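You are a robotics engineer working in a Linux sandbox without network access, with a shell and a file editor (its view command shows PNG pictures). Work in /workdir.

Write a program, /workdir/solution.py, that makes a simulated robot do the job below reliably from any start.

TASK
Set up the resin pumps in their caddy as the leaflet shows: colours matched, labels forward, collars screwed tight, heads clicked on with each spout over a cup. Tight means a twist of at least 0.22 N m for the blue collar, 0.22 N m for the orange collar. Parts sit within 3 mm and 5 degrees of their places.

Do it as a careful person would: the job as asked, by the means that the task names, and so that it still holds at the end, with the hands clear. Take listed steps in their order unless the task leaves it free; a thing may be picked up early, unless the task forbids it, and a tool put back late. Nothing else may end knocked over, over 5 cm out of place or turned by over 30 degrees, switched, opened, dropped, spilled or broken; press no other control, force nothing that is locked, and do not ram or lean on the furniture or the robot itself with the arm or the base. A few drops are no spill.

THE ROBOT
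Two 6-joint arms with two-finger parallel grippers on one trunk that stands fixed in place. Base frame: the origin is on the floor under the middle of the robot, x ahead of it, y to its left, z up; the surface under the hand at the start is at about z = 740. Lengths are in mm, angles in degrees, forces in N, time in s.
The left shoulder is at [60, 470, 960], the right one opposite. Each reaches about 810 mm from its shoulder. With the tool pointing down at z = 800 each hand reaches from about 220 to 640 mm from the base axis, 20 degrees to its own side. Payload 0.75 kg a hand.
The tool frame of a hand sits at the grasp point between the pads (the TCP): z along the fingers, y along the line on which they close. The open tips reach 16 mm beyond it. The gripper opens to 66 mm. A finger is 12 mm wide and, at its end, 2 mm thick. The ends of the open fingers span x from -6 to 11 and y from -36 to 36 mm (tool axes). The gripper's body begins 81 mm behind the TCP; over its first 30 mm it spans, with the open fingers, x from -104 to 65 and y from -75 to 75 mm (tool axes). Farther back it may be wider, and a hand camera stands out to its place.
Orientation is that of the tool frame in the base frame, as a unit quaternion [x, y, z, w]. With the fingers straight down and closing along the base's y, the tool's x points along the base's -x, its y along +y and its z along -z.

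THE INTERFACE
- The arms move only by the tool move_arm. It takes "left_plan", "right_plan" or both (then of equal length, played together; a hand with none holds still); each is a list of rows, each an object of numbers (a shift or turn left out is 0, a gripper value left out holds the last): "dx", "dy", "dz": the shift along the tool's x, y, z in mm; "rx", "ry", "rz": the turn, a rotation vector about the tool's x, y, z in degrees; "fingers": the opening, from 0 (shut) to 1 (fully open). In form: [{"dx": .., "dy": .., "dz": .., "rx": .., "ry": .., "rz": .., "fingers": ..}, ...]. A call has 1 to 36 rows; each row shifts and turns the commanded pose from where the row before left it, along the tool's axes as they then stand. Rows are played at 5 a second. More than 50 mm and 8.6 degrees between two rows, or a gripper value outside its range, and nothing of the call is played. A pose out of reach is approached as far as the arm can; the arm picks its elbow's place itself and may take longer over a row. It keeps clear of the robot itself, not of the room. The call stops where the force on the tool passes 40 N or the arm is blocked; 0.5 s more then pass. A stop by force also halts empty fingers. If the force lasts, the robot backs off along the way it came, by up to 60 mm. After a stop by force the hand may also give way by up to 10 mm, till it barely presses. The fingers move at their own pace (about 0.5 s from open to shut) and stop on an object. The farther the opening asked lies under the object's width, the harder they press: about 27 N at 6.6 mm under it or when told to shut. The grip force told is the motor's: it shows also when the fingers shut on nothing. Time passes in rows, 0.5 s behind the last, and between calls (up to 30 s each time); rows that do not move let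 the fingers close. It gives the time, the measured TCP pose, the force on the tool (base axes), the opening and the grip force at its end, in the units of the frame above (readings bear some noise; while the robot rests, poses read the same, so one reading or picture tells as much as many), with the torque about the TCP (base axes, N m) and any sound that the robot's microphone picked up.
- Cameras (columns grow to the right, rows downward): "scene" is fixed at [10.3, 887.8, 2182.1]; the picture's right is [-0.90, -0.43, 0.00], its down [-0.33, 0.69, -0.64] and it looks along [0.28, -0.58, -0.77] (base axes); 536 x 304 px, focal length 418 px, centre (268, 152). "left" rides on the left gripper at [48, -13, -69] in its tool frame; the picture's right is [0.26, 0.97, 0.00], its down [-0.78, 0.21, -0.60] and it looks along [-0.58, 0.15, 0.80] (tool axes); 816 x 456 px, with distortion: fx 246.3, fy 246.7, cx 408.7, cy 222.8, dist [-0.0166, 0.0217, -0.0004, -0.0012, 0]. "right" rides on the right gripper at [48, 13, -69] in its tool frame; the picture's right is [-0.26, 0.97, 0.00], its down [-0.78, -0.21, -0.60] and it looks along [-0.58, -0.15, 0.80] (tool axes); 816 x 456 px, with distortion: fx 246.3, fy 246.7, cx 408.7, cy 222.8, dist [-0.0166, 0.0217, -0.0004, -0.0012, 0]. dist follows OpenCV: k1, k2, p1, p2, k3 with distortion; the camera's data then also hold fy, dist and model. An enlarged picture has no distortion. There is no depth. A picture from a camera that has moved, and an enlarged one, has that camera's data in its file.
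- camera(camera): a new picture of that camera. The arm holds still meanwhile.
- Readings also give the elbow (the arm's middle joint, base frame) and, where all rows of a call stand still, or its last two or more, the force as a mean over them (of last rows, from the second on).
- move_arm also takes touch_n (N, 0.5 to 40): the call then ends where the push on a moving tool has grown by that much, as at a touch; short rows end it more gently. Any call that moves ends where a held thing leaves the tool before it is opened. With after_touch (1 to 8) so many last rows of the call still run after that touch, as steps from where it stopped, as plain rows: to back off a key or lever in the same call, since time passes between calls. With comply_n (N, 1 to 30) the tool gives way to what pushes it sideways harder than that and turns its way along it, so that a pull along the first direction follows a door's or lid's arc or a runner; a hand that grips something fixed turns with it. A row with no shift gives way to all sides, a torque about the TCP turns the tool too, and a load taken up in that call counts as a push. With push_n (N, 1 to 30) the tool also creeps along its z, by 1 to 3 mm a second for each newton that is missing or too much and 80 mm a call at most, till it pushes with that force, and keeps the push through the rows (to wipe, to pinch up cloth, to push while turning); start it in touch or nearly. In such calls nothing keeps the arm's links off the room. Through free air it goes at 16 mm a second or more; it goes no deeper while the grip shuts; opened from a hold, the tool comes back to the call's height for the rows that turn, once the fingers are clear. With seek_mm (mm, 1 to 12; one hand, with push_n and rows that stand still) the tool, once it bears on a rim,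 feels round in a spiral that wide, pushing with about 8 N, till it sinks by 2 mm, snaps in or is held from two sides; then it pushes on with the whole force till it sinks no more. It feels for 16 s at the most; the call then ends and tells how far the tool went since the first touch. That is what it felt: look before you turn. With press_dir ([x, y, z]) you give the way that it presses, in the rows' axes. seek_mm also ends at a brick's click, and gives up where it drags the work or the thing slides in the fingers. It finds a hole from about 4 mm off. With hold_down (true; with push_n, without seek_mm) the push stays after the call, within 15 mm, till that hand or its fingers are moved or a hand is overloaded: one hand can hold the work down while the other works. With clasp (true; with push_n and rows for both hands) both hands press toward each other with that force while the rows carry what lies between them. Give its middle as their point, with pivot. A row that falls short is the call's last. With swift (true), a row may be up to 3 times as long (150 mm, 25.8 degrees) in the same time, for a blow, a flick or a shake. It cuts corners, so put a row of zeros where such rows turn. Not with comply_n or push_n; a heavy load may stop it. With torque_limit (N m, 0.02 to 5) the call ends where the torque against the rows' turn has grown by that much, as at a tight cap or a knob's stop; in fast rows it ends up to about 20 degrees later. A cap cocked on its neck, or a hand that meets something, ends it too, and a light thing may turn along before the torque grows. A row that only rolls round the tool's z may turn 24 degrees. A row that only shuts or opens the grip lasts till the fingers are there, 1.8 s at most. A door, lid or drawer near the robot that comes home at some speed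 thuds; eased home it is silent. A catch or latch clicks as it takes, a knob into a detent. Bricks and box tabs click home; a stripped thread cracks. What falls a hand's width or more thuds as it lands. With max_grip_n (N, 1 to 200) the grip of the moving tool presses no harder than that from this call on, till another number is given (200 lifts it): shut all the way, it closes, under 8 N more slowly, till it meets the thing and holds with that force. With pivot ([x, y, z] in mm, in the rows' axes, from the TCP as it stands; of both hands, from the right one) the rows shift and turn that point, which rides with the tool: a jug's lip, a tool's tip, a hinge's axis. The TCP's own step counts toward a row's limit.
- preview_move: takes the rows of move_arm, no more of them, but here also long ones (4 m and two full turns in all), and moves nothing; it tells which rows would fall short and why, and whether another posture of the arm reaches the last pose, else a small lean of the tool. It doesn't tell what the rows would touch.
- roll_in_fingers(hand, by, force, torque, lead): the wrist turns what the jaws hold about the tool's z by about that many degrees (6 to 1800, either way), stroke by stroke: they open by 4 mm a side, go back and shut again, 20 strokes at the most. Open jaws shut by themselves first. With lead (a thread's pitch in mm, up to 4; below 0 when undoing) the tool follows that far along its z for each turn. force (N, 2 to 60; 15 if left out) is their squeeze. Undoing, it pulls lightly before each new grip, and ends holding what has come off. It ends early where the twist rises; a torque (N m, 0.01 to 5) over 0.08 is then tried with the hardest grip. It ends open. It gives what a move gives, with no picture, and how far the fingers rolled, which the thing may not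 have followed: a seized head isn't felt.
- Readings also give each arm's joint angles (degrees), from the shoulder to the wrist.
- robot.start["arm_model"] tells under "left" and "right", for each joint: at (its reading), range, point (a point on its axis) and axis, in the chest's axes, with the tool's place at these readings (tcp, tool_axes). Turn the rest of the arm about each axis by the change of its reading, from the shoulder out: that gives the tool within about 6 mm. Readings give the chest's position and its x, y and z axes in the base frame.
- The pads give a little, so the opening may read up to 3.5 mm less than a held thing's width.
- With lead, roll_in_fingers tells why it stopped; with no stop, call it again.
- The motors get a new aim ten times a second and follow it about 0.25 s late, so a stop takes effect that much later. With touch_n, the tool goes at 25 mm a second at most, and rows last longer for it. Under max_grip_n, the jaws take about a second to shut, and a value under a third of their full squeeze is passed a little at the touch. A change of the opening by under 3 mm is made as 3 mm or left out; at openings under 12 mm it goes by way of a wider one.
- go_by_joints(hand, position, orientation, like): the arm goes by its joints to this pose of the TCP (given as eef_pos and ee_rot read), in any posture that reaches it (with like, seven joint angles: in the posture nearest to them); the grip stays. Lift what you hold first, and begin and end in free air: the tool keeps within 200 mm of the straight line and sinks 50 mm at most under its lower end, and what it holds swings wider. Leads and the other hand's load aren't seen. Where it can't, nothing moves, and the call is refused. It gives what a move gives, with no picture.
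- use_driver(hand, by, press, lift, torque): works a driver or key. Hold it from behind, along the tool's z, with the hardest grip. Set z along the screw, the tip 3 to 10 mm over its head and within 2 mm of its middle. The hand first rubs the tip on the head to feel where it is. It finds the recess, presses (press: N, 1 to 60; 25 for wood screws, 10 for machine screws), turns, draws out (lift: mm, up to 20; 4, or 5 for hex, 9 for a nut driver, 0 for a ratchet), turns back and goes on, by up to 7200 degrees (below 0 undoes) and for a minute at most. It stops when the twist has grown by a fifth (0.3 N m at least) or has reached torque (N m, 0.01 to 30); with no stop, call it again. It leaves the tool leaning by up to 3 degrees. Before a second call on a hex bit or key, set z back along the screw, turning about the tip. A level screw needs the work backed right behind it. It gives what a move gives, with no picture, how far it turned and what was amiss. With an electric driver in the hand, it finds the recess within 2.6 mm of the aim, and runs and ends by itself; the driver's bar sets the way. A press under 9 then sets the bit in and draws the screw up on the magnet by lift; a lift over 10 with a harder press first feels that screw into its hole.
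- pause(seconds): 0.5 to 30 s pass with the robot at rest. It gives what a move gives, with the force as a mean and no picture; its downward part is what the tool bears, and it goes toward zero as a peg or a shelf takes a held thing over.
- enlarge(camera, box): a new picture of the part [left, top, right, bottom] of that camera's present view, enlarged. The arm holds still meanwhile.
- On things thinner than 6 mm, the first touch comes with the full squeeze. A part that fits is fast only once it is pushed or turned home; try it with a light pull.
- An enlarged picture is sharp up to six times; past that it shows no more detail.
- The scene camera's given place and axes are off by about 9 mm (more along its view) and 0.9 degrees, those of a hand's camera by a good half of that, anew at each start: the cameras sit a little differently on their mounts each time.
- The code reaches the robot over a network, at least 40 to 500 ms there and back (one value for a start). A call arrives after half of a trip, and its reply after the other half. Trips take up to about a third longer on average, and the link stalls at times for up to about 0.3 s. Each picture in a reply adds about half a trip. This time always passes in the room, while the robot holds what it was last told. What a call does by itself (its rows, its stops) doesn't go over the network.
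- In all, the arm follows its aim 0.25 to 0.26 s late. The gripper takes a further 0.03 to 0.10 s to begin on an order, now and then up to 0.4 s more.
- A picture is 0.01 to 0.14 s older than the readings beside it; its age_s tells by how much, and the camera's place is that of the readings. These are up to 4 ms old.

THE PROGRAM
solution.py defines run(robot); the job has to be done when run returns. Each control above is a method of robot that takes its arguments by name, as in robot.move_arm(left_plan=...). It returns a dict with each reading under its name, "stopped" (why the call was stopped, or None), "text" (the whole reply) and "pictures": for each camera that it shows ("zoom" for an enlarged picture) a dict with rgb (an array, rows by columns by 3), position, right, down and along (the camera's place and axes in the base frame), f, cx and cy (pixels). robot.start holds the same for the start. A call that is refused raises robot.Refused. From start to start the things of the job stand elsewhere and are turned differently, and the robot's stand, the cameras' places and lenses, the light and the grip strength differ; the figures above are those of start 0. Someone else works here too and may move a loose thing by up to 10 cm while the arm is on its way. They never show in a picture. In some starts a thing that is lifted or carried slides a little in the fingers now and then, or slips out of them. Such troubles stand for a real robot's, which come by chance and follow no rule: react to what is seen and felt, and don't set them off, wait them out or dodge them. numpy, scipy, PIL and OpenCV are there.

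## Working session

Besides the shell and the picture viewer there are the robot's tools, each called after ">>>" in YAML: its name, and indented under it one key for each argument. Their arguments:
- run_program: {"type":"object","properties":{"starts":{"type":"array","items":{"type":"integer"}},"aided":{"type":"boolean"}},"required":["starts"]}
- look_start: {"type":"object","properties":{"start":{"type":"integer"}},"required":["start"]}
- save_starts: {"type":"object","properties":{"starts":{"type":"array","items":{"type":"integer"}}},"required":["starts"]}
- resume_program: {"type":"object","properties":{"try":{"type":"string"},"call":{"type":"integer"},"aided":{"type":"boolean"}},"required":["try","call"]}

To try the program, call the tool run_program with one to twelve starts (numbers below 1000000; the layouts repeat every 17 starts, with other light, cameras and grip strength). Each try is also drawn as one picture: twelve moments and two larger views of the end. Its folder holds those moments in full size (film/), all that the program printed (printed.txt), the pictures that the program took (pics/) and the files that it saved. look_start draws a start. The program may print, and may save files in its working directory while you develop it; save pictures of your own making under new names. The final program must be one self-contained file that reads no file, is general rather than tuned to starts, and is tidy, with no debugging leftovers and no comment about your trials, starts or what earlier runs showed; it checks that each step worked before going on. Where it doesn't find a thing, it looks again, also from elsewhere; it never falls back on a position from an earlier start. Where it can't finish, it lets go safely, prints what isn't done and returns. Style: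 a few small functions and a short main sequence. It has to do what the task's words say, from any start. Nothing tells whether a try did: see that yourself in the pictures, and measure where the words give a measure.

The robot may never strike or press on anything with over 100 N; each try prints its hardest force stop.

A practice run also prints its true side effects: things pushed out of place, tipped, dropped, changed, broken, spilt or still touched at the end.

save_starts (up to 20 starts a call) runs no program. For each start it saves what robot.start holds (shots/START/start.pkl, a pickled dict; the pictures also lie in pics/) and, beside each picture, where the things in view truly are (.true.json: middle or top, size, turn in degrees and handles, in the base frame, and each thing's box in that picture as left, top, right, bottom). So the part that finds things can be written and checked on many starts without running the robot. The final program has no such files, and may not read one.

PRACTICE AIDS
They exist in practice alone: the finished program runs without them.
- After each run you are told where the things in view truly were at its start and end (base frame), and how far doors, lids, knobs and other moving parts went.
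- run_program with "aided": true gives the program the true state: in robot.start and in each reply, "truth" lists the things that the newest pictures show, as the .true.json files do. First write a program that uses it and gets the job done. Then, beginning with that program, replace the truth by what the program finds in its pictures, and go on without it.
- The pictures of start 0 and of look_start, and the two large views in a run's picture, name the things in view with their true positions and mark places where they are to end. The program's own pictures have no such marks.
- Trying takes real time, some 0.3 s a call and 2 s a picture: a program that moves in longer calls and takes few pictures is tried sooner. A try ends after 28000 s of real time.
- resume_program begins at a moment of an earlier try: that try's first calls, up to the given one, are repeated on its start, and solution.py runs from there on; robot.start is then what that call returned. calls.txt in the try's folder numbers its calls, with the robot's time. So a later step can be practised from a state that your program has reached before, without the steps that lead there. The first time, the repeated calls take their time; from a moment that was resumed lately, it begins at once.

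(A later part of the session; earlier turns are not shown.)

```bash
cd /workdir; cat src/f_plan.py; sed -n 1,271p src/c_arm.py
```

```text
# ---------------------------------------------------------------- reach and clearance

PADDING = 8


@functools.cache
def hand_balls(side, opening, padding):
    """Balls (x, y, z, radius) that cover a hand; the fingertips may come closer to things than the rest."""
    balls = []
    for piece in hand_pieces(side, opening):
        gap, radius = (7, max(padding, 0) / 4 - 4.5) if piece.colour == "finger" else (3 * max(padding, 4), padding)
        balls += [(*point, radius) for point in piece.skin(gap)]
    return np.array(balls)


def arm_cloud(arm):
    """Points on the hand, forearm and upper arm."""
    links, limb = arm.links(arm.joints()), [(30, 0), (30, FOREARM + 30)]
    return np.vstack([carry(arm.pose(), arm.hand.cloud), carry(links[2], lathe(limb, "robot", FLANGE, 8).skin(20)),
                      carry(links[1], lathe(limb, "robot", np.eye(4), 8).skin(20))])


class Room:
    """What one arm has to keep clear of, leaving out the things named; the other arm may be about to descend."""

    def __init__(self, arm, *without, padding=PADDING, descent=0):
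        self.arm, self.padding, other = arm, padding, arm.other()
        things = world.solids(arm.hand, arm.held, other.hand, *without)
        clouds = [carry(thing.pose(), thing.cloud) for thing in things] + [np.zeros((1, 3))]
        if other.hand not in without:
            clouds += list(arm_cloud(other) - np.linspace((0, 0, 0), descent * UP, 1 + int(descent / 15))[:, None])
        self.tree = cKDTree(np.vstack(clouds), balanced_tree=False, compact_nodes=False)
        planes = [piece.planes @ inv(thing.pose()) for thing in things for piece in thing.pieces] + [np.array([(0, 0, 1, 0)])]
        self.planes, self.firsts = np.vstack(planes), np.cumsum([0] + [len(some) for some in planes[:-1]])
        surveyed = all(thing.known for thing in world.all("rack", "bottle"))
        self.floor = TABLE if surveyed else TABLE + 165

    def gaps(self, points, radii=0.0, limit=40.0):
        """The least clearance, up to limit, of each stack of balls."""
        near = self.tree.query(points, distance_upper_bound=limit + np.max(radii))[0]
        close = near < 7
        outside = np.maximum.reduceat(points[close] @ self.planes[:, :3].T + self.planes[:, 3], self.firsts, axis=1)
        near[close] = np.minimum(near[close], outside.min(1))
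        x, y, z = np.moveaxis(points, -1, 0)
        robot = np.minimum(np.maximum(x - STAND_FRONT, z - STAND_TOP), np.hypot(x - MAST_X, y) - MAST_RADIUS)
        return np.minimum((np.min([near, robot, z - self.floor, 720 - np.abs(y)], axis=0) - radii).min(-1), limit)

    def clearance(self, q, opening, load=None, limit=40.0):
        """The clearance of the arm, and of a load given as points in the tool frame, at each q."""
        links, balls = self.arm.links(q), hand_balls(self.arm.side, round(opening), self.padding)
        if load is not None:
            balls = np.vstack([balls, np.c_[load, np.ones(len(load))]])
        forearm = carry(links[2], np.linspace((0, 0, 0), (FOREARM, 0, 0), 7))
        return np.minimum(self.gaps(carry(links[-1], balls[:, :3]), balls[:, 3], limit), self.gaps(forearm, 45, limit))


def load_points(thing, in_hand):
    return carry(in_hand, thing.cloud[::len(thing.cloud) // 150 + 1]) if thing else None


def strain(q):
    """How awkward a posture is for fine work: 0 at ease, infinite where it will not do."""
    room = np.minimum(q - JOINT_LIMITS[0], JOINT_LIMITS[1] - q).min(-1)
    bend = np.abs(q[..., 4])
    cost = ramp(room, 25, 0) * 2 + ramp(bend, 35, 12) * 2 + ramp(q[..., 2], 55, 22) * 2 + ramp(np.abs(q[..., 3]), 60, 170)
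    return np.where((room > 0) & (bend > 12) & (q[..., 2] > 22), cost, np.inf)


def travel(a, b):
    return norm((a - b) * (1, 1, 1, 0.7, 0.7, 0.5), axis=-1)


def postures(arm, *stages):
    """For stacks of poses that follow each other closely: the best joint angles of each, and their strain."""
    q = np.array([[arm.inverse(T, bend) for T in stages] for bend in (1, -1)])
    cost = strain(q).max(1)
    cost[np.abs(np.diff(q, axis=1)).max((1, 3), initial=0) > 60] = np.inf
    best, each = cost.argmin(0), np.arange(cost.shape[1])
    return np.swapaxes(q[best, :, each], 0, 1), cost[best, each]


def joint_path(stops):
    """Joint angles along straight lines through the stops; while the wrist is almost straight, only its bend changes."""
    corners, bend = [stops[0]], np.eye(6)[4]
    for a, b in zip(stops, stops[1:]):
        if a[4] * b[4] < 0 or min(abs(a[4]), abs(b[4])) < 12:
            before, after = np.maximum(np.abs([a[4], b[4]]) - 12, 1e-6)
            middle = a + (b - a) * before / (before + after)
            corners += [middle + bend * (np.clip(end[4], -12, 12) - middle[4]) for end in (a, b)]
        corners.append(b)
    return np.vstack([np.linspace(a, b, int(travel(a, b) / 1.5) + 2)[1:] for a, b in zip(corners, corners[1:])])


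def dangles(thing, grips):
    """Whether these grips take a bottle by its neck, so that it swings if the hand tips."""
    return (thing.kind == "bottle") & (norm(grips[..., :3, 3] - BOTTLE_WEIGHT, axis=-1) > 45)


def hanging(arm):
    return arm.held and dangles(arm.held, inv(arm.held.local)) and arm.held.pose()[2, 2] > 0.8


def levelled(arm, q, axis):
    """These postures with the tool turned about its grasp point so that an axis of it is upright; NaN where it cannot be."""
    poses = arm.forward(q)
    poses[..., :3, :3] = aligning((poses[..., :3, :3] * axis[..., None, :]).sum(-1), UP)[..., :3, :3] @ poses[..., :3, :3]
    level = arm.inverse(poses, np.sign(q[..., 4]))
    return np.where((level > JOINT_LIMITS[0]) & (level < JOINT_LIMITS[1]), level, np.nan)


def route(arm, goal, opening):
    """Joint angles that lead clear of everything to goal, rising on the way where that is needed."""
    start, room = arm.joints(), Room(arm)
    load = load_points(arm.held, arm.held and arm.held.local)
    raised = [np.array([0, -lift, 0.3 * lift, 0, 0, 0]) for lift in (0, 6, 14, 26, 42)]
    vias = sorted(([start + a, goal + b] for a in raised for b in raised),
                  key=lambda via: travel(via[0], start) + travel(via[1], goal))
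    scatter = raised[2] + np.random.default_rng(0).normal(size=(300, 2, 6)) * (14, 14, 18, 25, 25, 25)
    vias += list(np.array([start, goal]) + scatter[np.argsort(travel(scatter, 0).sum(1))])

    def clearance(q):
        swung = arm.forward(q)[:, None, :3, 3] - np.outer((60, 95), UP)
        return np.minimum(room.clearance(q, opening, load, 25), room.gaps(swung, 30) if hanging(arm) else 25)

    ends = clearance(np.array([start, goal]))
    for level, margin, via in itertools.product((True, False)[not hanging(arm):], (22, 10), vias):
        path = joint_path(np.vstack([start, np.clip(via, *JOINT_LIMITS), goal]))
        path = levelled(arm, path, arm.held.local[:3, 2]) if level else path
        if np.all(np.abs(np.diff(np.vstack([start, path, goal]), axis=0)) < 8):
            need = np.minimum(np.minimum(ends[0] + travel(path, start) - 4, ends[1] + travel(path, goal) - 4), margin)
            if all(np.all(clearance(path[k::5]) >= need[k::5]) for k in range(min(5, len(path)))):
                return path
    raise Trouble(f"no clear way for the {arm.name} arm")


def follow_range(arm, room, poses, posture, opening):
    """The joint angles for as many of these tool poses as the arm can go through from a posture."""
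    path = arm.inverse(poses, np.sign(posture[4]))
    path = path[:np.r_[np.abs(np.diff(np.vstack([posture, path]), axis=0)).max(1) < 25, False].argmin()]
    if not len(path):
        return path
    good = np.isfinite(strain(path)) & (room.clearance(path, opening) > 6) | (travel(path, posture) < 4)
    return path[:np.r_[good, False].argmin()]


def go(arm, goal, opening=None):
    """Moves to these joint angles; the fingers keep their grip, or take this opening on the way."""
    for _ in range(5):
        if abs(arm.readings[4]) < 5:
            bend_wrist(arm, np.sign(goal[4]))
        path = route(arm, goal, max(arm.opening, opening or 0))
        stopped = follow(arm, path, *((28, 6.5) if arm.held else (40, 8.2)), opening=opening)
        if stopped and stopped != FELL_SHORT:
            raise Trouble(f"the {arm.name} arm was stopped: {stopped}")
        if travel(arm.joints(), goal) < 12:
            return
    raise Trouble(f"the {arm.name} arm did not get there")


def park(arm):
    goal = arm.inverse(shift(270, 480 * arm.side, 1000) @ turn("y", 180), 1)
    if travel(arm.joints(), goal) > 10:
        go(arm, goal)


def viewpoints(arm, target, distance, slant, unlike=(), thing=None, descent=0):
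    """Ever better (cost, posture) that show target from about this distance and slant, unlike the directions named."""
    heading, tilt, roll, far = combos(range(0, 360, 20), (3, 18, 32, 46, 60, 72), range(0, 360, 30), (1, 1.3, 1.7, 2.3))
    sight = shift(*target) @ turn("z", heading) @ turn("y", 180 - tilt) @ turn("z", roll) @ shift(z=-distance * far)
    (q,), cost = postures(arm, sight @ turn("x", -22) @ inv(arm.camera.local))
    cost = cost / 2 + np.abs(tilt - slant) / 15 + (far - 1) * 3 + travel(q, arm.joints()) / 70
    for direction in unlike:
        cost += 4 * ramp(angle_between(sight[:, :3, 2], direction), 50, 0)
    idle = () if arm.other().held else (arm.other().hand,)
    room, load = Room(arm, *idle, descent=descent), load_points(arm.held, arm.held and arm.held.local)
    marks = thing.marks(30) if thing else np.array([target])
    others, least = posed(world.solids(thing, arm.held, arm.hand, *idle)), np.inf
    for k in np.argsort(cost):
        if cost[k] < least and room.clearance(q[k], FULL_OPENING, load) > 25:
            eye = sight[k, :3, 3]
            hidden = np.mean(cast(eye, unit(marks - eye), others)[0] < norm(marks - eye, axis=1) - 8)
            if cost[k] + 6 * hidden < least:
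                least = cost[k] + 6 * hidden
                yield least, q[k]


# ---------------------------------------------------------------- the arms

UPPER_ARM, FOREARM, HAND = (59.55, 300.0), 300.0, 199.7
JOINT_LIMITS = np.array([[-120, -100, 6, -171, -101, -171], [120, 66, 174, 171, 122, 171]])
JOINT_PLAY = np.array([0.24, 0.65, 0.34, 0.08, 0.1, 0.25])
JOINT_STIFFNESS = np.radians([43, 265, 227, 78, 37, 10.4])
FULL_OPENING = 66.0
FLANGE = turn("y", 90)
FELL_SHORT = "out of reach"


class Arm:
    """One arm, with the errors of its joint readings as unknowns of the filter.

    Each joint has a fixed offset and one that wanders with the posture, and
    shoulder, elbow and wrist sag under the weight that they hold out.
    """
    OFFSET, WANDER, SAG = [0.8, 1.0, 1.2, 2.5, 2.5, 2.5], [0.08, 0.12, 0.12, 0.2, 0.2, 0.2], [0.5] * 3

    def __init__(self, name, side):
        self.name, self.side = name, side
        self.shoulder = np.array([60.0, 470 * side, 960])
        self.block = world.enrol(self, self.OFFSET + self.WANDER + self.SAG)
        self.errors = np.zeros(15)
        right, along = np.array([0.2555 * side, 0.9668, 0]), unit(np.array([-0.5763, 0.1523 * side, 0.8029]))
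        right = unit(right - along * (along @ right))
        self.mount = shift(47.7, -12.6 * side, -68.9)
        self.mount[:3, :3] = np.c_[right, np.cross(along, right), along]
        self.camera, self.mount_offsets = Frame(self, self.mount, (3.5, 3.5, 7, 0.5, 0.5, 0.5)), []
        self.hand = Thing("hand", hand_pieces(side, FULL_OPENING))
        self.hand.put(np.eye(4), np.zeros(6))
        self.hand.parent, self.opening = self, FULL_OPENING
        self.held = self.width = self.readings = self.grey = None
        self.play, self.lead = JOINT_PLAY, np.zeros(6)
        self.note(world.robot.start)

    def links(self, q):
        """The frames of the six joints and of the tool, at angles q or a stack of them."""
        q = np.moveaxis(q, -1, 0)
        waist = shift(*self.shoulder) @ turn("z", q[0])
        shoulder = waist @ turn("y", q[1])
        elbow = shoulder @ shift(UPPER_ARM[0], 0, UPPER_ARM[1]) @ turn("y", q[2] - 90)
        roll = elbow @ shift(FOREARM) @ turn("x", q[3])
        bend = roll @ turn("y", q[4])
        spin = bend @ turn("x", q[5])
        return waist, shoulder, elbow, roll, bend, spin, spin @ shift(HAND) @ FLANGE

    def forward(self, q):
        return self.links(q)[-1]

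    def inverse(self, T, bend):
        """The joint angles for tool poses T with the wrist bent to that side (1 or -1)."""
        x, y, z = np.moveaxis(T[..., :3, 3] - HAND * T[..., :3, 2] - self.shoulder, -1, 0)
        upper, span = np.hypot(*UPPER_ARM), np.sqrt(x * x + y * y + z * z)
        with np.errstate(invalid="ignore"):
            lift = np.arccos((upper ** 2 + span ** 2 - FOREARM ** 2) / (2 * upper * span))
            fold = np.arccos((span ** 2 - upper ** 2 - FOREARM ** 2) / (2 * upper * FOREARM))
        rise = np.arctan2(z, np.hypot(x, y)) + lift
        waist, pitch = np.degrees(np.arctan2(y, x)), np.degrees(fold - rise)
        shoulder = np.degrees(np.arctan2(*UPPER_ARM[::-1]) - rise)
        M = turn("y", -pitch) @ turn("z", -waist) @ T @ FLANGE.T
        wrist = [np.arctan2(bend * M[..., 1, 0], -bend * M[..., 2, 0]), bend * np.arccos(M[..., 0, 0].clip(-1, 1)),
                 np.arctan2(bend * M[..., 0, 1], bend * M[..., 0, 2])]
        return np.stack([waist, shoulder, pitch + 90 - shoulder, *np.degrees(wrist)], -1)

    def error_map(self, q):
        """How the unknowns make up the error of each joint reading."""
        links = self.links(q)
        lever = [(links[-1][:3, 3] - links[j][:3, 3]) @ np.cross(links[j][:3, 1], UP) for j in (1, 2, 4)]
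        sag = np.zeros((6, 3))
        sag[(1, 2, 4), (0, 1, 2)] = np.divide(lever, (600, 400, HAND))
        return np.c_[np.eye(6), np.eye(6), sag]

    def joints(self):
        """The true joint angles, as far as they are known."""
        return self.readings + self.to_joints @ self.errors

    def pose(self):
        if self.true_pose is None:
            self.true_pose = self.forward(self.joints()) @ self.leftover
        return self.true_pose

    def screws(self, at=(0, 0, 0)):
        """How a degree of each joint shifts this point and turns the tool, in base axes."""
        links = shift(*np.negative(at)) @ self.links(self.joints())
        return np.transpose([adjoint(T)[:, axis] for T, axis in zip(links, (5, 4, 4, 3, 4, 3))])

    def jacobian(self):
        J = np.zeros((6, len(world.covariance)))
        J[:, self.block] = self.screws() @ self.to_joints
        return J

    def nudge(self, step):
        self.errors, self.true_pose = self.errors + step, None

    def note(self, reply):
        """Takes in the readings of a reply."""
        angles = np.delete(reply[self.name + "_joint angles"], 2) * np.array([-self.side, 1, 1] + [-self.side, 1, -self.side])
        if self.readings is not None:
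            self.let_wander(norm(angles - self.readings))
        self.readings, self.to_joints = angles, self.error_map(angles)
        self.force, self.torque = np.array(reply[self.name + "_force"]), np.array(reply[self.name + "_ft_torque"])
        if abs(reply[self.name + "_gripper_width"] - self.opening) > 0.3:
            self.opening = reply[self.name + "_gripper_width"]
            self.hand.shape(hand_pieces(self.side, self.opening))
        T = shift(*reply[self.name + "_eef_pos"])
        T[:3, :3] = Rotation.from_quat(reply[self.name + "_ee_rot"]).as_matrix()
        self.note_pose(T)

    def note_camera(self, data):
        """Takes in the camera's place that comes with a picture, and learns which mount that assumes."""
        place = shift(*data["position"])
        place[:3, :3] = Rotation.from_matrix(np.c_[data["right"], data["down"], data["along"]]).as_matrix()
        self.mount_offsets.append(untwist(inv(self.forward(self.readings) @ self.mount) @ place))
        self.note_pose(place @ inv(self.mount @ twist(np.median(self.mount_offsets, axis=0))))

    def note_pose(self, T):
        self.leftover, self.true_pose = inv(self.forward(self.readings)) @ T, None

    def let_wander(self, travel):
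        keep, P = np.exp(-travel / 90), world.covariance
        rows = np.arange(6, 12) + self.block.start
        P[rows, :] *= keep
        P[:, rows] *= keep
        P[rows, rows] += (1 - keep ** 2) * np.square(self.WANDER)
        self.errors[6:12] *= keep

    def friction(self):
        """How far the aim must lead each joint to move it; the shoulder needs more the more it bears."""
        load = self.to_joints[1, 12] * (1.2 if self.held and self.held.kind == "bottle" else 1)
        return self.play * (1, 0.25 + 0.85 * load, 1, 1, 1, 1)

    def learn_play(self, lead, moved, short):
        """After a move: how far the aim now leads each joint, and how much lead a joint needs to turn back."""
        turned = (lead * self.lead < -self.friction() ** 2 / 2) & (norm(moved) < 15)
        self.play = self.play + 0.15 * turned * np.clip(short * np.sign(lead), -0.4, 0.4)
        self.play = np.clip(self.play, 0.6 * JOINT_PLAY, 1.6 * JOINT_PLAY)
        self.lead = np.clip(np.where(np.abs(moved) > 0.15, 2 * lead, lead + short), -self.friction(), self.friction())

    def other(self):
        return next(arm for arm in world.arms if arm is not self)


def listen(sounds):
    """A snap fastens the head that is nearest to a hand, and a pop frees it."""
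    hands = np.array([arm.pose()[:3, 3] for arm in world.arms])
    for sound in re.findall("snap|pop", sounds):
        min(world.all("head"), key=lambda head: norm(hands - head.middle(), axis=1).min()).fast = sound == "snap"


def command(name, **arguments):
    """Calls a control of the robot and takes in its readings."""
    try:
        reply = getattr(world.robot, name)(**arguments)
    except world.robot.Refused as refusal:
        raise Trouble(f"{name} was refused: {refusal}") from None
    for arm in world.arms:
        arm.note(reply)
    listen(str(reply.get("heard")))
    return reply


def rows_through(poses, mm, degrees):
    """Rows for move_arm that lead along the poses in steps no longer than given."""
    steps = np.array([untwist(inv(A) @ B) for A, B in zip(poses, poses[1:])])
    time = np.r_[0, np.cumsum(np.maximum(norm(steps[:, :3], axis=1) / mm, norm(steps[:, 3:], axis=1) / degrees) + 1e-6)]
    marks = np.interp(np.linspace(0, time[-1], int(time[-1]) + 2), time, np.arange(len(poses)))
    stops = [poses[k] @ twist(steps[k] * (mark - k)) for mark in marks for k in [min(int(mark), len(steps) - 1)]]
    return [dict(zip(("dx", "dy", "dz", "rx", "ry", "rz"), untwist(inv(A) @ B).tolist()))
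            for A, B in zip(stops, stops[1:])]


def play(arm, aims, mm, degrees, opening=None, **options):
    """Takes the arm's aim through these joint angles, counted from the first; gives why it stopped, if it did."""
    rows = rows_through(arm.forward(np.array(aims)), mm, degrees) + [{}] * 2
    if opening is not None:
        rows[0]["fingers"] = float(np.clip(opening / FULL_OPENING, 0, 1))
    for first in range(0, len(rows), 36):
        reply = command("move_arm", **{arm.name + "_plan": rows[first:first + 36]}, **options)
        if reply["stopped"] or FELL_SHORT in reply["text"]:
            arm.lead = np.zeros(6)
            return reply["stopped"] or FELL_SHORT


def follow(arm, path, mm=35, degrees=8, **options):
    """Moves through these joint angles, leading each joint by its play; gives why it stopped."""
    start, readings, lead = arm.joints(), arm.readings, arm.lead
    aims, reached = [readings + lead], start
    for q in path:
        moves = np.abs(q - reached) > arm.play / 4
        lead, reached = np.where(moves, np.sign(q - reached) * arm.friction(), lead), np.where(moves, q, reached)
        aims.append(reached - start + readings + lead - (arm.error_map(q) - arm.to_joints) @ arm.errors)
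    stopped = play(arm, aims, mm, degrees, **options)
    if not stopped:
        arm.learn_play(lead, arm.readings - readings, aims[-1] - lead - arm.readings)
    return stopped


def strain_by(arm, change):
    """Changes the aim of each joint by so much, so that a tool that is held up presses more or less."""
    return play(arm, [arm.readings, arm.readings + change], 5, 2)


def bend_wrist(arm, side):
    """Bends a wrist that has stalled straight, to this side if the robot can follow that."""
    for bend, roll in itertools.product((14 * side, -14 * side), (0, 8, -8, 20, -20, 45, -45)):
        aims = [arm.readings, arm.readings + (0, 0, 0, roll, bend - arm.readings[4], -roll)]
        rows = rows_through(arm.forward(np.array(aims)), 35, 8)
        if "short" not in world.robot.preview_move(**{arm.name + "_plan": rows})["text"]:
            return play(arm, aims, 35, 8)


def straight_path(arm, start, goal):
    """The joint angles that take the tool straight from joint angles start to pose goal."""
    T = arm.forward(start)
    way = untwist(inv(T) @ goal)
    count = int(norm(way[:3]) / 5 + norm(way[3:]) / 3) + 1
    path = arm.inverse(np.array([T @ twist(way * (k + 1) / count) for k in range(count)]), np.sign(start[4]))
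    smooth = np.abs(np.diff(np.vstack([start, path]), axis=0)).max() < 30
    if not (smooth and np.all((path > JOINT_LIMITS[0] - 3) & (path < JOINT_LIMITS[1] + 3))):
        raise Trouble(f"the {arm.name} arm cannot go straight there")
    return path


def slide(arm, goal, mm=15, **options):
    """Moves the tool straight to a pose; gives why it stopped on the way, if it did."""
    return follow(arm, straight_path(arm, arm.joints(), goal @ inv(arm.leftover)), mm, 6, **options)


def settle(arm, goal, tolerance, point=(0, 0, 0), tries=6, blocked=np.inf):
    """Corrects the pose till this point of the tool is where goal puts it; gives the distance that is left."""
    for done in range(tries + 1):
        miss = norm(carry(arm.pose(), point) - carry(goal, point))
        there = miss < tolerance and norm(untwist(inv(goal) @ arm.pose())[3:]) < max(tolerance, 1.5)
        if there or done == tries or done > 1 and miss > blocked:
            return miss
        if slide(arm, goal, 10):
            raise Trouble(f"the {arm.name} hand ran into something")


def fine_step(arm, point, move, rotation=(0, 0, 0), weights=(4, 4, 4), sinking=False):
    """Joint angles that move a point of the tool a little by the wrist alone, or by the sinking shoulder too.

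    Waist and elbow stay as they are, since they start with a jerk.
    """
    slopes, weights = arm.screws(carry(arm.pose(), point)[0]), np.r_[weights, 1, 1, 1]
    used, step = [1, 3, 4, 5] if sinking else [3, 4, 5], np.zeros(6)
    step[used] = np.linalg.lstsq(weights[:, None] * slopes[:, used], weights * np.r_[move, rotation], None)[0]
    step[1] = max(step[1], 0)
    return arm.joints() + step


def centre(arm, goal):
    """Brings the tool's axis through the origin of goal, by the wrist alone."""
    for _ in range(3):
        miss = goal[:3, 3] - arm.pose()[:3, 3]
        if norm(miss @ arm.pose()[:3, :2]) > 1.2:
            follow(arm, [fine_step(arm, (0, 0, 0), 0.8 * miss)])


def relax(arm):
    """Gives way to whatever the hand pushes against."""
    command("move_arm", **{arm.name + "_plan": [{}] * 6}, comply_n=1)
    arm.lead = np.zeros(6)


def set_fingers(arm, opening, **options):
    rows = [{"fingers": float(np.clip(opening / FULL_OPENING, 0, 1))}, {}]
    command("move_arm", **{arm.name + "_plan": rows}, **options)
```

```bash
cd /workdir; cat src/h_grip.py; cat src/e_find.py
```

```text
# ---------------------------------------------------------------- choosing grips

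# Where each kind may be pinched: height on its axis, width, step between the headings that suit, and a cost.
GRIP_SITES = {"bottle": [(119, 27.4, 15, 0.0), (80, 56, 90, 1.0), (55, 56, 90, 1.0)],
              "pump": [(9, 14, 15, 0.0), (27, 8, 15, 0.3)],
              "collar": [(10, 35.7, 15, 0.0)],
              "head": [(19, 26, 15, 0.0), (2, 17, 15, 0.5)],
              "cup": [(31, 35, 15, 0.0), (16, 32, 15, 0.5)]}
SQUEEZE = {"caddy": 200, "bottle": 200, "pump": 200, "collar": 200, "head": 200, "cup": 6}
HEADINGS = np.arange(0, 360, 15)
BACK_OFF = 45.0


def opening_for(width):
    return min(width + 20, FULL_OPENING)


def depth_inside(pieces, points):
    """How deep the deepest of the points lies in the pieces; below 0 if all are outside."""
    return max(-(points @ piece.planes[:, :3].T + piece.planes[:, 3]).max(1).min() for piece in pieces)


class Grips:
    """Tool poses in a thing's frame, by heading about its axis and by kind of grip, with widths and costs."""

    def __init__(self, poses, widths, costs=0.0, headings=HEADINGS):
        self.poses = turn("z", headings)[:, None] @ poses
        self.widths, self.costs = np.array(widths), costs + np.zeros(self.poses.shape[:2])

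    def one(self, grip):
        return self.poses[grip], self.widths[grip[1]]


@functools.cache
def grips_on(thing):
    """The grips in which the fingers touch nothing of the thing but the place they pinch."""
    kinds = [(*site, lean, short) for site in GRIP_SITES[thing.kind] for lean in range(-180, 180, 10) for short in (0, 5, 10)]
    height, width, step, cost, lean, short = np.transpose(kinds)
    grips = Grips(shift(z=height) @ turn("y", 180 + lean) @ shift(z=-short), width, cost + (short / 10) ** 2)
    if thing.kind == "cup":  # its tilt doesn't show to a camera that is level with its rim
        eye = (grips.poses @ world.arms[0].mount)[..., 2, 3]
        grips.costs += 1.5 * ramp(np.abs(eye - thing.corners[:, 2].max()), 16, 8)
    hands = {width: hand_pieces(1, width + 5) + hand_pieces(-1, width + 5)[4:5] for width in set(width)}
    period = (SYMMETRY[thing.kind] or 15) // 15
    for heading, kind in itertools.product(range(period), range(len(kinds))):
        in_hand = inv(grips.poses[heading, kind])
        if HEADINGS[heading] % step[kind] or depth_inside(hands[width[kind]], carry(in_hand, thing.cloud)) > -1.6:
            grips.costs[heading::period, kind] = np.inf
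    return grips


class Options:
    """What it costs one arm to take a thing at pose T, or to leave it there, with each of the grips."""

    def __init__(self, arm, thing, T, rise, grips=None, padding=PADDING):
        self.arm, self.grips = arm, grips or grips_on(thing)
        self.room = Room(arm, thing, arm.other().hand, padding=padding)
        self.costs, self.checked = self.grips.costs.copy(), set()
        self.q, usable = np.zeros((3, *self.costs.shape, 6)), np.isfinite(self.costs)
        tool = T @ self.grips.poses[usable]
        self.q[:, usable], cost = postures(arm, tool @ shift(z=-BACK_OFF), tool, shift(z=rise) @ tool)
        self.costs[usable] += cost
        self.dangles = dangles(thing, self.grips.poses[0])
        if thing.kind == "bottle":
            self.costs[usable] += 6 * ramp(norm((tool[:, :3, 3] - carry(T, BOTTLE_WEIGHT))[:, :2], axis=1), 15, 55)

    def check(self, grip):
        """Adds to a grip's cost for want of clearance; tells whether that was done before."""
        if grip in self.checked:
            return True
        self.checked.add(grip)
        back, at, up = self.q[:, grip[0], grip[1]]
        opening = opening_for(self.grips.widths[grip[1]])
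        gap = self.room.clearance(at, opening, limit=16)
        if gap > 4:
            gap = min(gap, self.room.clearance(np.array([back, (back + at) / 2, (at + up) / 2, up]), opening, limit=16).min())
        self.costs[grip] += 3 * ramp(gap, 16, 4) ** 2 if gap > 4 else np.inf
        return False

    def ranked(self):
        """The usable grips, the cheapest first."""
        given = np.zeros(self.costs.shape)
        while np.isfinite((self.costs + given).min()):
            grip = np.unravel_index((self.costs + given).argmin(), given.shape)
            if self.check(grip):
                given[grip] = np.inf
                yield grip


def detour(options, a, b):
    """What it costs to carry the thing between postures: more if the wrist bends over, or if a bottle would swing."""
    a, b = np.broadcast_arrays(a, b)
    cost = np.nan_to_num(ramp(travel(a, b), 90, 270) + 2.5 * (a[..., 4] * b[..., 4] < 0))
    risky = options.dangles & (np.abs(a[..., 4] * b[..., 4]) > 0)
    if risky.any():
        between = np.linspace(a[risky], b[risky], 5)[1:-1]
        axes = np.broadcast_to(options.grips.poses[..., 2, :3], a[..., :3].shape)[risky]
        cost[risky] += 4 * ~np.all(np.abs(levelled(options.arm, between, axes) - between) < 60, axis=(0, 2))
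    return cost


def best_pair(take, leave, extra):
    """The cheapest grip for both taking and leaving a thing, given the extra cost of each heading it may end in."""
    turns = np.flatnonzero(np.isfinite(extra))
    ahead = (turns[:, None] + np.arange(len(HEADINGS))) % len(HEADINGS)
    extra = extra[turns, None, None] + detour(take, take.q[2], leave.q[2][ahead])
    while len(turns):
        totals = take.costs + leave.costs[ahead] + extra
        index, heading, kind = np.unravel_index(totals.argmin(), totals.shape)
        if not np.isfinite(totals.min()):
            break
        if take.check((heading, kind)) and leave.check((ahead[index, heading], kind)):
            return totals.min(), (heading, kind)
    return np.inf, None


@functools.cache
def swept_hand(side, width):
    """The pieces of a hand as it closes on this width, and points on them."""
    pairs = zip(hand_pieces(side, width), hand_pieces(side, opening_for(width)))
    pieces = [Piece(np.vstack([shut.corners, wide.corners]), shut.colour) for shut, wide in pairs]
    return pieces, np.vstack([piece.skin(4 if piece.colour == "finger" else 16) for piece in pieces])


def hand_gap(giver, first, second):
    """How far apart two hands stay that hold one thing; each grip is a pose and a width."""
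    pieces, points = swept_hand(giver.side, first[1])[0], swept_hand(-giver.side, second[1])[1]
    points = carry(inv(first[0]) @ second[0], points)
    fingers = [piece for piece in pieces if piece.colour == "finger"]
    return min(-depth_inside(fingers, points), -depth_inside([p for p in pieces if p not in fingers], points) - 6)


def best_handover(take, leave, extra):
    """The cheapest pair of grips for one hand to take a thing and the other to leave it: cost and both grips."""
    firsts, ends = list(itertools.islice(take.ranked(), 250)), list(itertools.islice(leave.ranked(), 250))
    seconds = {}
    for (heading, kind), turned in itertools.product(ends, np.flatnonzero(np.isfinite(extra))):
        grip = ((heading - turned) % len(HEADINGS), kind)
        seconds[grip] = min(seconds.get(grip, np.inf), leave.costs[heading, kind] + extra[turned])
    best = (np.inf, None, None)
    if firsts and seconds:
        ways = [np.array([take.grips.poses[grip][:3, 2] for grip in grips]) for grips in (firsts, seconds)]
        facing = angle_between(ways[0][:, None], ways[1])
        costs = np.add.outer([take.costs[grip] for grip in firsts], list(seconds.values())) + 6 * ramp(facing, 130, 60) ** 2
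        for i, j in zip(*np.unravel_index(np.argsort(costs, axis=None)[:4000], costs.shape)):
            if costs[i, j] >= best[0]:
                break
            first, second = firsts[i], list(seconds)[j]
            gap = hand_gap(take.arm, take.grips.one(first), leave.grips.one(second))
            if gap > 3 and costs[i, j] + 2 * ramp(gap, 9, 3) < best[0]:
                best = (costs[i, j] + 2 * ramp(gap, 9, 3), first, second)
    return best


# ---------------------------------------------------------------- planning a transfer

REST_SPOTS = [(245, 55), (250, 120), (330, 70), (490, -90), (260, -220), (260, 220), (270, -320), (520, -160)]
LIFT = {"bottle": 45, "pump": 135, "collar": 40, "head": 40, "cup": 30}
PUMP_HEIGHTS = (140, 128, 106, 26)


class Place:
    """Where a thing is to go: a pose on a base (None for the table), and the extra cost of each heading.

    The heights are those above it at which to stop and look; below the last but 10 mm, the fit gets tight.
    """

    def __init__(self, thing, base, local, heights, extra=None):
        self.thing, self.base, self.local, self.heights, self.extra = thing, base, local, heights, extra
        if extra is None:
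            self.extra = np.where((HEADINGS == 0) | (SYMMETRY[thing.kind] == 0), 0, np.inf)

    def pose(self):
        return self.base.pose() @ self.local if self.base else self.local

    def options(self):
        return [Options(arm, self.thing, self.pose(), self.heights[0]) for arm in world.arms]


def free_spots(thing, radius):
    room = Room(world.arms[0], thing, world.arms[1].hand)
    return [spot for spot in REST_SPOTS if room.tree.query((*spot, TABLE + 10))[0] > radius + 12]


def rest_places(thing, goal=None):
    """Free places where the thing can stand, each costed by the way on from there to a goal."""
    if thing.kind == "pump":
        places = [(world.one("rack"), shift(*RACK_HOLE[thing.colour]), PUMP_HEIGHTS)]
    else:
        places = [(None, shift(*spot, TABLE), (30, 10)) for spot in free_spots(thing, norm(thing.corners[:, :2], axis=1).max())]
    for where in places:
        place = Place(thing, *where, np.full(len(HEADINGS), 3.0))
        for turned in range(len(HEADINGS) if goal else 0):
            extra = np.roll(goal.extra, turned)
            place.extra[turned] += min(best_pair(*pair, extra)[0] for pair in zip(goal.options, place.options))
        yield place


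def lying_places(arm):
    """Free places for the held thing, in whatever turn lets the hand bring it lowest."""
    thing, balls = arm.held, hand_balls(arm.side, round(opening_for(arm.width)), PADDING)
    heading, lean, roll = combos(range(0, 360, 45), range(0, 81, 20), range(0, 360, 45))
    tools = turn("z", heading) @ turn("y", 180 + lean) @ turn("z", roll)
    x, y, z = carry(tools @ thing.local, thing.centre)[:, 0].T
    lowest = np.minimum(carry(tools @ thing.local, thing.corners)[..., 2].min(1),
                        (carry(tools, balls[:, :3])[..., 2] - balls[:, 3]).min(1) - 5)
    choices = []
    for spot in free_spots(thing, thing.radius):
        poses = shift(spot[0] - x, spot[1] - y, TABLE - lowest) @ tools
        costs = postures(arm, poses, shift(z=30) @ poses)[1] + (z - lowest) / 5
        choices += [(costs[k], poses[k] @ thing.local) for k in np.argsort(costs)[:6]]
    return [Place(thing, None, T, (30, 10)) for _, T in sorted(choices, key=lambda choice: choice[0])]


def plan_transfer(thing, goal, padding):
    """The best first leg towards a place: cost, the first hand's options and grip, the second's grip or None, and its end."""
    takes = [Options(arm, thing, thing.pose(), LIFT[thing.kind], padding=padding) for arm in world.arms]
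    plans = [(np.inf, None, None, None, None)]

    def carrying(place):
        for take, leave in zip(takes, place.options):
            cost, grip = best_pair(take, leave, place.extra)
            plans.append((cost, take, grip, None, place))

    def passing(place):
        for take, leave in zip(takes, place.options[::-1]):
            cost, grip, second = best_handover(take, leave, place.extra)
            plans.append((cost + 6, take, grip, second, place))

    def least():
        return min(plans, key=lambda plan: plan[0])

    if goal:
        carrying(goal)
    if least()[0] > 4.5:
        rests = [place for place in rest_places(thing, goal) if norm(place.pose()[:3, 3] - thing.pose()[:3, 3]) > 30]
        for place in rests:
            carrying(place)
        if least()[0] > 8 and goal:
            passing(goal)
        for place in sorted(rests, key=lambda place: place.extra.min())[:3]:
            if least()[0] > 8 + place.extra.min():
                passing(place)
    return least()


def meeting(giver, thing, grip):
    """The postures in which one hand offers the thing and the other waits short of this grip on it."""
    turns = np.zeros((1500, 4, 4)) + np.eye(4)
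    turns[:, :3, :3] = Rotation.random(len(turns), random_state=0).as_matrix()
    spots = np.random.default_rng(0).uniform((280, -70, 960), (400, 70, 1050), (len(turns), 3))
    poses, taker, back = shift(*spots.T) @ turns, giver.other(), shift(z=-BACK_OFF)
    giving, first = postures(giver, poses @ inv(thing.local), poses @ inv(thing.local) @ back)
    taking, second = postures(taker, poses @ grip @ back, poses @ grip)
    apart = (giver.links(giving[0])[3] - taker.links(taking[1])[3])[:, 1, 3] * giver.side
    cost = first + second + 4 * ramp(apart, 300, 100) + travel(giving[0], giver.joints()) / 100
    if thing.kind == "bottle":
        cost += angle_between(poses[:, :3, 2], UP) / 15
    rooms = Room(giver, taker.hand), Room(taker, giver.hand, thing)
    for k in np.argsort(cost)[:np.isfinite(cost).sum()]:
        if (rooms[0].clearance(giving[:, k], giver.opening, load_points(thing, thing.local)).min() > 25
                and rooms[1].clearance(taking[:, k], FULL_OPENING).min() > 25):
            return giving[0, k], taking[0, k]
    raise Trouble(f"the hands cannot meet over the {thing}")


# ---------------------------------------------------------------- finding things

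# For each kind: the turn about its z after which it looks the same (0 if round),
# and the ways in which it may lie, as turns about its y and x.
SYMMETRY = {"caddy": 360, "rack": 360, "board": 180,
            "bottle": 90, "pump": 0, "collar": 0, "head": 360, "cup": 0}
LIES = {"bottle": [(0, 0), (90, 0), (62, 0)], "cup": [(0, 0), (83, 0), (180, 0)], "pump": [(95, 0)],
        "collar": [(0, 0), (22, 0), (180, 0), (90, 0)], "head": [(9, 0), (0, 180), (0, 95), (0, -95)]}
FLAT = np.array([25, 25, 0.3, 0.05, 0.05, 10])


def shows(thing):
    """The colours by which a thing is recognised, the most telling first."""
    unused = ("hole", "tube") + COLOURS * (thing.kind == "bottle")
    colours = [piece.colour for piece in thing.pieces if piece.colour not in unused]
    return sorted(set(colours), key=lambda colour: (colour in ("dark", "white"), colours.index(colour)))


def evidence(picture, valid, thing, distance, step=1):
    """For each pixel and colour of the thing: 1 for it, -1 against it, 0 if other things tell."""
    pixels = picture.grid(step)
    logs, others = picture.sample(pixels), posed(world.solids(thing))
    depth, colour = (a.reshape(pixels.shape[:2]) for a in cast(picture.eye(), picture.rays(pixels.reshape(-1, 2)), others))
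    blind = ~valid | (depth < distance) | np.isin(colour, ("paper", "finger", "robot"))
    coloured = sum(share(logs, other) for other in ("blue", "orange", "yellow")) > 0.4
    layers = []
    for wanted in shows(thing):
        taken = np.isin(colour, (wanted, "cream") if wanted in (*COLOURS, "wood") else wanted)
        hidden = blind | coloured & (wanted in ("cream", "wood"))
        mute = cv2.dilate(np.uint8(taken), np.ones((5, 5))) | cv2.dilate(np.uint8(hidden), np.ones((3, 3)))
        layers.append((2 * share(logs, wanted) - 1) * (mute == 0))
    return np.float32(np.dstack(layers))


def likely_spots(picture, thing, near=None):
    """Places on the table where the thing's colour shows and nothing known explains it."""
    pixels, eye = picture.grid(4), picture.eye()
    level = TABLE + min(thing.centre[2], 40)
    spots = on_level(eye, picture.rays(pixels.reshape(-1, 2)), level).reshape(*pixels.shape[:2], 3)
    distance = norm(spots - eye, axis=2)
    wanted = in_work_area(spots) & (distance < 800)
    if near is not None:
        wanted &= norm(spots - near, axis=2) < 110 + thing.radius
    votes = evidence(picture, wanted, thing, distance - 60, 4)[..., 0]
    chosen = cv2.medianBlur(votes, 3) > 0.2
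    spots, areas, found = spots[chosen], (4 * distance[chosen] / picture.f) ** 2, []
    while len(found) < 6 and areas.sum() > 0:
        trials = spots[areas > 0][::np.count_nonzero(areas) // 150 + 1]
        weights = areas * (norm(trials[:, None] - spots, axis=2) < thing.radius)
        weights = weights[weights.sum(1).argmax()]
        if weights.sum() < min(0.1 * thing.radius ** 2, 300):
            break
        found.append(weights @ spots / weights.sum())
        areas = areas * (norm(spots - found[-1], axis=1) > 0.9 * thing.radius)
    return found


def stencil(view, thing, T):
    """The thing's colours in this view with a rim of opposite sign, cut to size, and the cut's corner."""
    colours, canvas = shows(thing), np.zeros(view.size[::-1], np.uint8)
    ends = np.cumsum([len(piece.corners) for piece in thing.pieces])
    pixels = np.split(np.int32(16 * (view.pixels(carry(T, thing.corners)) - 0.5).clip(-500, 500)), ends[:-1])
    eye = carry(inv(T), view.eye())[0]
    for piece, corners in zip(thing.pieces, pixels):
        if piece.colour in colours:
            cv2.fillConvexPoly(canvas, cv2.convexHull(corners), colours.index(piece.colour) + 1, shift=4)
        elif piece.colour == "hole" and thing.kind != "head" and (eye[2] - piece.centre[2]) * (piece.centre[2] - 1) > 0:
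            cv2.fillConvexPoly(canvas, cv2.convexHull(corners), 9, shift=4)
    x, y, width, height = cv2.boundingRect(cv2.dilate(canvas, np.ones((7, 7))))
    canvas, layers, weights = canvas[y:y + height, x:x + width], [], []
    for index in range(len(colours)):
        inside = np.uint8(canvas == index + 1)
        rim = cv2.dilate(inside, np.ones((7, 7))) * (canvas != index + 1) * (canvas != 9)
        layers.append(inside / max(inside.sum(), 1) * 0.6 - rim / max(rim.sum(), 1) * 0.4)
        weights.append(np.sqrt(inside.sum() + 1))
    return np.float32(np.dstack(layers) * weights / sum(weights)), (x, y)


def lies(thing):
    """The thing turned every way in which it may lie about its most telling part, and that part's height."""
    telling = np.vstack([piece.corners for piece in thing.pieces if piece.colour == shows(thing)[0]])
    for number, (pitch, roll) in enumerate(LIES.get(thing.kind, [(0, 0)])):
        R = turn("y", pitch) @ turn("x", roll) @ shift(*-ball_around(telling)[0])
        period = 360 if pitch % 180 else SYMMETRY[thing.kind]
        for yaw in range(0, period or 1, 30 if thing.kind == "collar" else 10):
            yield number, turn("z", yaw) @ R, TABLE + 4 * (thing.kind in LIES) - carry(R, thing.corners)[:, 2].min()


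def guesses(picture, thing, spot):
    """For each way of lying, the poses near a spot that match the colours best: (score, pose)."""
    view, valid = picture.towards(spot, thing.radius / 26, 104)
    eye = view.eye()
    votes, found = evidence(view, valid, thing, norm(spot - eye) - min(thing.radius, 30)), []
    for number, R, height in lies(thing):
        middle = on_level(eye, unit(spot - eye)[None], height)
        kernel, corner = stencil(view, thing, shift(*middle[0]) @ R)
        _, score, _, place = cv2.minMaxLoc(cv2.matchTemplate(votes, kernel, cv2.TM_CCORR))
        middle = on_level(eye, view.rays(view.centre + [np.subtract(place, corner)]), height)
        found.append((score, number, shift(*middle[0]) @ R))
    best = []
    for score, number, T in sorted(found, key=lambda guess: -guess[0]):
        rivals = [other for _, kind, other in best if kind == number]
        if len(rivals) < 2 and all(abs(wrap(yaw_of(T @ inv(other)))) > 35 for other in rivals):
            best.append((score, number, T))
    return [(score, T) for score, _, T in best]


def match(picture, thing, T):
    """How well the colours agree with this pose, from -1 to 1, and how much of it they can tell."""
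    middle = carry(T, thing.centre)[0]
    view, valid = picture.towards(middle, thing.radius / 36, 96)
    votes = evidence(view, valid, thing, norm(middle - view.eye()) - min(thing.radius, 30))
    kernel, (x, y) = stencil(view, thing, T)
    votes = votes[y:y + kernel.shape[0], x:x + kernel.shape[1]]
    told = (np.abs(kernel) * (votes != 0)).sum()
    return (kernel * votes).sum() / (told + 0.05), told


def label_of(bottle):
    """The colour of a bottle's label and the face that bears it; nothing if it has not been seen."""
    face, colour = np.unravel_index(bottle.labels[:, :2].argmax(), (4, 2))
    return (COLOURS[colour], face) if bottle.labels[face, colour] > max(12, bottle.labels[face, 2]) else ()


def read_label(picture, thing, T):
    """Counts the blue, orange and blank points on each face, if the thing at T is a bottle."""
    x, z = combos(np.linspace(-19, 19, 7), np.linspace(34, 85, 9))
    eye, others, counts = picture.eye(), posed(world.solids(thing)), np.zeros((4, 3))
    for face, side in enumerate(T @ turn("z", (0, 90, 180, 270)) if thing.kind == "bottle" else ()):
        points = carry(side, np.c_[x, np.full(len(x), -28), z])
        pixels, rays = picture.pixels(points), unit(points - eye)
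        shown = picture.holds(pixels) & (rays @ side[:3, 1] > 0.2) & (cast(eye, rays, others)[0] > norm(points - eye, axis=1))
        votes = [share(picture.sample(pixels[None])[0], colour)[shown].sum() for colour in COLOURS]
        counts[face] = votes + [shown.sum() - sum(votes)]
    return counts


def set_label(thing, counts):
    """Believes these counts, and gives a bottle's model the label that they show."""
    before, thing.labels = label_of(thing), counts
    if label_of(thing) != before:
        thing.shape(bottle_pieces(*label_of(thing)))


def label_guesses(picture, bottle):
    """The poses of a bottle that would explain a four-cornered patch of colour as its label."""
    lens = np.array([(picture.f, 0, picture.centre[0] - 0.5), (0, picture.f, picture.centre[1] - 0.5), (0, 0, 1)])
    masks = [np.uint8(share(picture.logs, colour) > 0.5) for colour in COLOURS]
    for patch in (patch for mask in masks for patch in cv2.findContours(mask, cv2.RETR_EXTERNAL, cv2.CHAIN_APPROX_SIMPLE)[0]):
        hull = cv2.convexHull(patch, clockwise=True)
        corners = np.float64(cv2.approxPolyDP(hull, 0.04 * cv2.arcLength(hull, True), True))
        for first in range(4 if len(corners) == 4 and cv2.contourArea(patch) > 400 else 0):
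            _, turns, shifts, errors = cv2.solvePnPGeneric(LABEL, np.roll(corners, first, 0), lens, None,
                                                           flags=cv2.SOLVEPNP_SQPNP)
            T = picture.pose() @ twist(np.r_[shifts[0][:, 0], np.degrees(turns[0][:, 0])])
            seen_already = any(norm(carry(T, bottle.centre) - other.middle()) < 45 for other in world.solids(bottle))
            if errors[0, 0] < 3 and plausible(bottle, T) and not seen_already:
                yield T


def discover(picture, thing, near=None):
    """The best fit of the thing anywhere in the picture, or near a point; None if none is convincing.

    A bottle in front of the leaflet, which has its colour, is told by its label.
    """
    found = [guess for spot in likely_spots(picture, thing, near) for guess in guesses(picture, thing, spot)]
    found.sort(key=lambda guess: -guess[0])
    starts = [(T, 0) for score, T in found[:6] if score > max(0.25, found[0][0] - 0.25)]
    starts += [(T, 0.85) for T in label_guesses(picture, thing)] if thing.kind == "bottle" else []
    doubt = np.diag(spread(2 + thing.radius / 12, 7 if thing.kind in LIES else 3) ** 2)
    best, most, counts = None, 0.6, thing.labels
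    for T, credit in starts:
        for covariance in (doubt, doubt / 2):
            set_label(thing, read_label(picture, thing, T))
            fit = Fit(picture, thing, T, covariance)
            T = fit.T
        agreement, told = match(picture, thing, T)
        merit = fit.quality * max(np.sqrt(max(agreement, 0)) * min(1, 0.3 + fit.seen, 0.3 + told), credit)
        if merit > most and plausible(thing, T):
            best, most = fit, merit
    set_label(thing, counts)
    return best


def plausible(thing, T):
    """Whether a thing at T would rest on the table or something low, not on a bottle's neck nor through the leaflet."""
    corners, leaflet = carry(T, thing.corners), world.one("leaflet")
    x, y, z = carry(inv(leaflet.pose()), corners).T
    through = leaflet.known and np.any((np.abs(x) < 190) & (y > np.interp(z, *leaflet.corners[[0, 2], :0:-1].T) + 30))
    return abs(corners[:, 2].min() - TABLE - 5) < 30 and not through and (thing.kind != "bottle" or T[2, 2] > -0.4)


def likeness(thing, T, wanted):
    """Of the poses that look the same as T, the one turned most like wanted."""
    relative, period = inv(T) @ wanted, SYMMETRY[thing.kind]
    angle = np.degrees(np.arctan2(relative[1, 0] - relative[0, 1], relative[0, 0] + relative[1, 1]))
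    return T @ turn("z", period * round(angle / period) if period else angle)


def adopt(fit):
    """Believes a discovered fit: as a refinement if it agrees with what was believed, else afresh."""
    picture, thing = fit.picture, fit.thing
    if thing.known:
        again = Fit(picture, thing, likeness(thing, fit.T, thing.pose()), np.diag(spread(1, 1) ** 2))
        if again.quality > GOOD_FIT and again.surprise() < 40:
            return world.fuse(again.residual, again.noise)
    if thing.kind in LIES:
        thing.put(fit.T, spread(15, 15), thing.parent if thing.parent in world.arms else None)
    else:
        thing.put(shift(*fit.T[:2, 3], TABLE) @ turn("z", yaw_of(fit.T)), FLAT)
    set_label(thing, read_label(picture, thing, fit.T))
    world.fuse(fit.residual, fit.noise)


def busyness(picture):
    """Where a picture shows edges that no known thing explains: from -0.5 to 0.5, and 0 where it cannot tell."""
    steps = sum(np.abs(cv2.Sobel(picture.logs, -1, *order)).max(2) for order in ((1, 0), (0, 1)))
    pixels = picture.grid(4)
    hit = cast(picture.eye(), picture.rays(pixels.reshape(-1, 2)), posed(world.solids()))[1] != ""
    hit = cv2.dilate(np.uint8(hit).reshape(pixels.shape[:2]), np.ones((3, 3)))
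    return np.pad(((ramp(steps, 0.08, 0.3) - 0.5) * (1 - cv2.resize(hit, tuple(picture.size))))[1:-1, 1:-1], 1)


def place_leaflet(leaflet, picture):
    """Stands the leaflet where its face shows print, its border an edge and its surroundings neither."""
    across, up = combos(np.linspace(-16, 16, 33) / 14, np.linspace(-12, 12, 25) / 10)
    corner, top, side = leaflet.corners[[0, 2, 4]]
    points = corner + np.outer(across + 1, side - corner) / 2 + np.outer(up + 1, top - corner) / 2
    out = np.maximum(np.abs(across), np.abs(up)).round(2)
    weights = np.select([out > 1, out == 1], [-1.2, 2.0], 0.3)
    busy, draw = busyness(picture), np.random.default_rng(0)
    bounds = (650, -300, -125), (980, 200, -55)
    trials = draw.uniform(*bounds, (3000, 3))
    for blur in (6, 4, 2.5, 1.5, 0.8):
        places = carry(shift(*trials.T[:2], TABLE) @ turn("z", trials[:, 2]), points).reshape(-1, 3)
        x, y = picture.pixels(places).clip(0, picture.size - 1).astype(int).T
        score = cv2.GaussianBlur(busy, (0, 0), blur)[y, x].reshape(len(trials), -1) @ weights
        best = trials[np.argsort(-score)[:60]]
        trials = np.clip(np.repeat(best, 20, 0) + draw.normal(size=(1200, 3)) * (2, 2, 0.5) * blur, *bounds)
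    if score.max() > 60:
        leaflet.put(shift(*best[0, :2], TABLE) @ turn("z", best[0, 2]), np.zeros(6))
```

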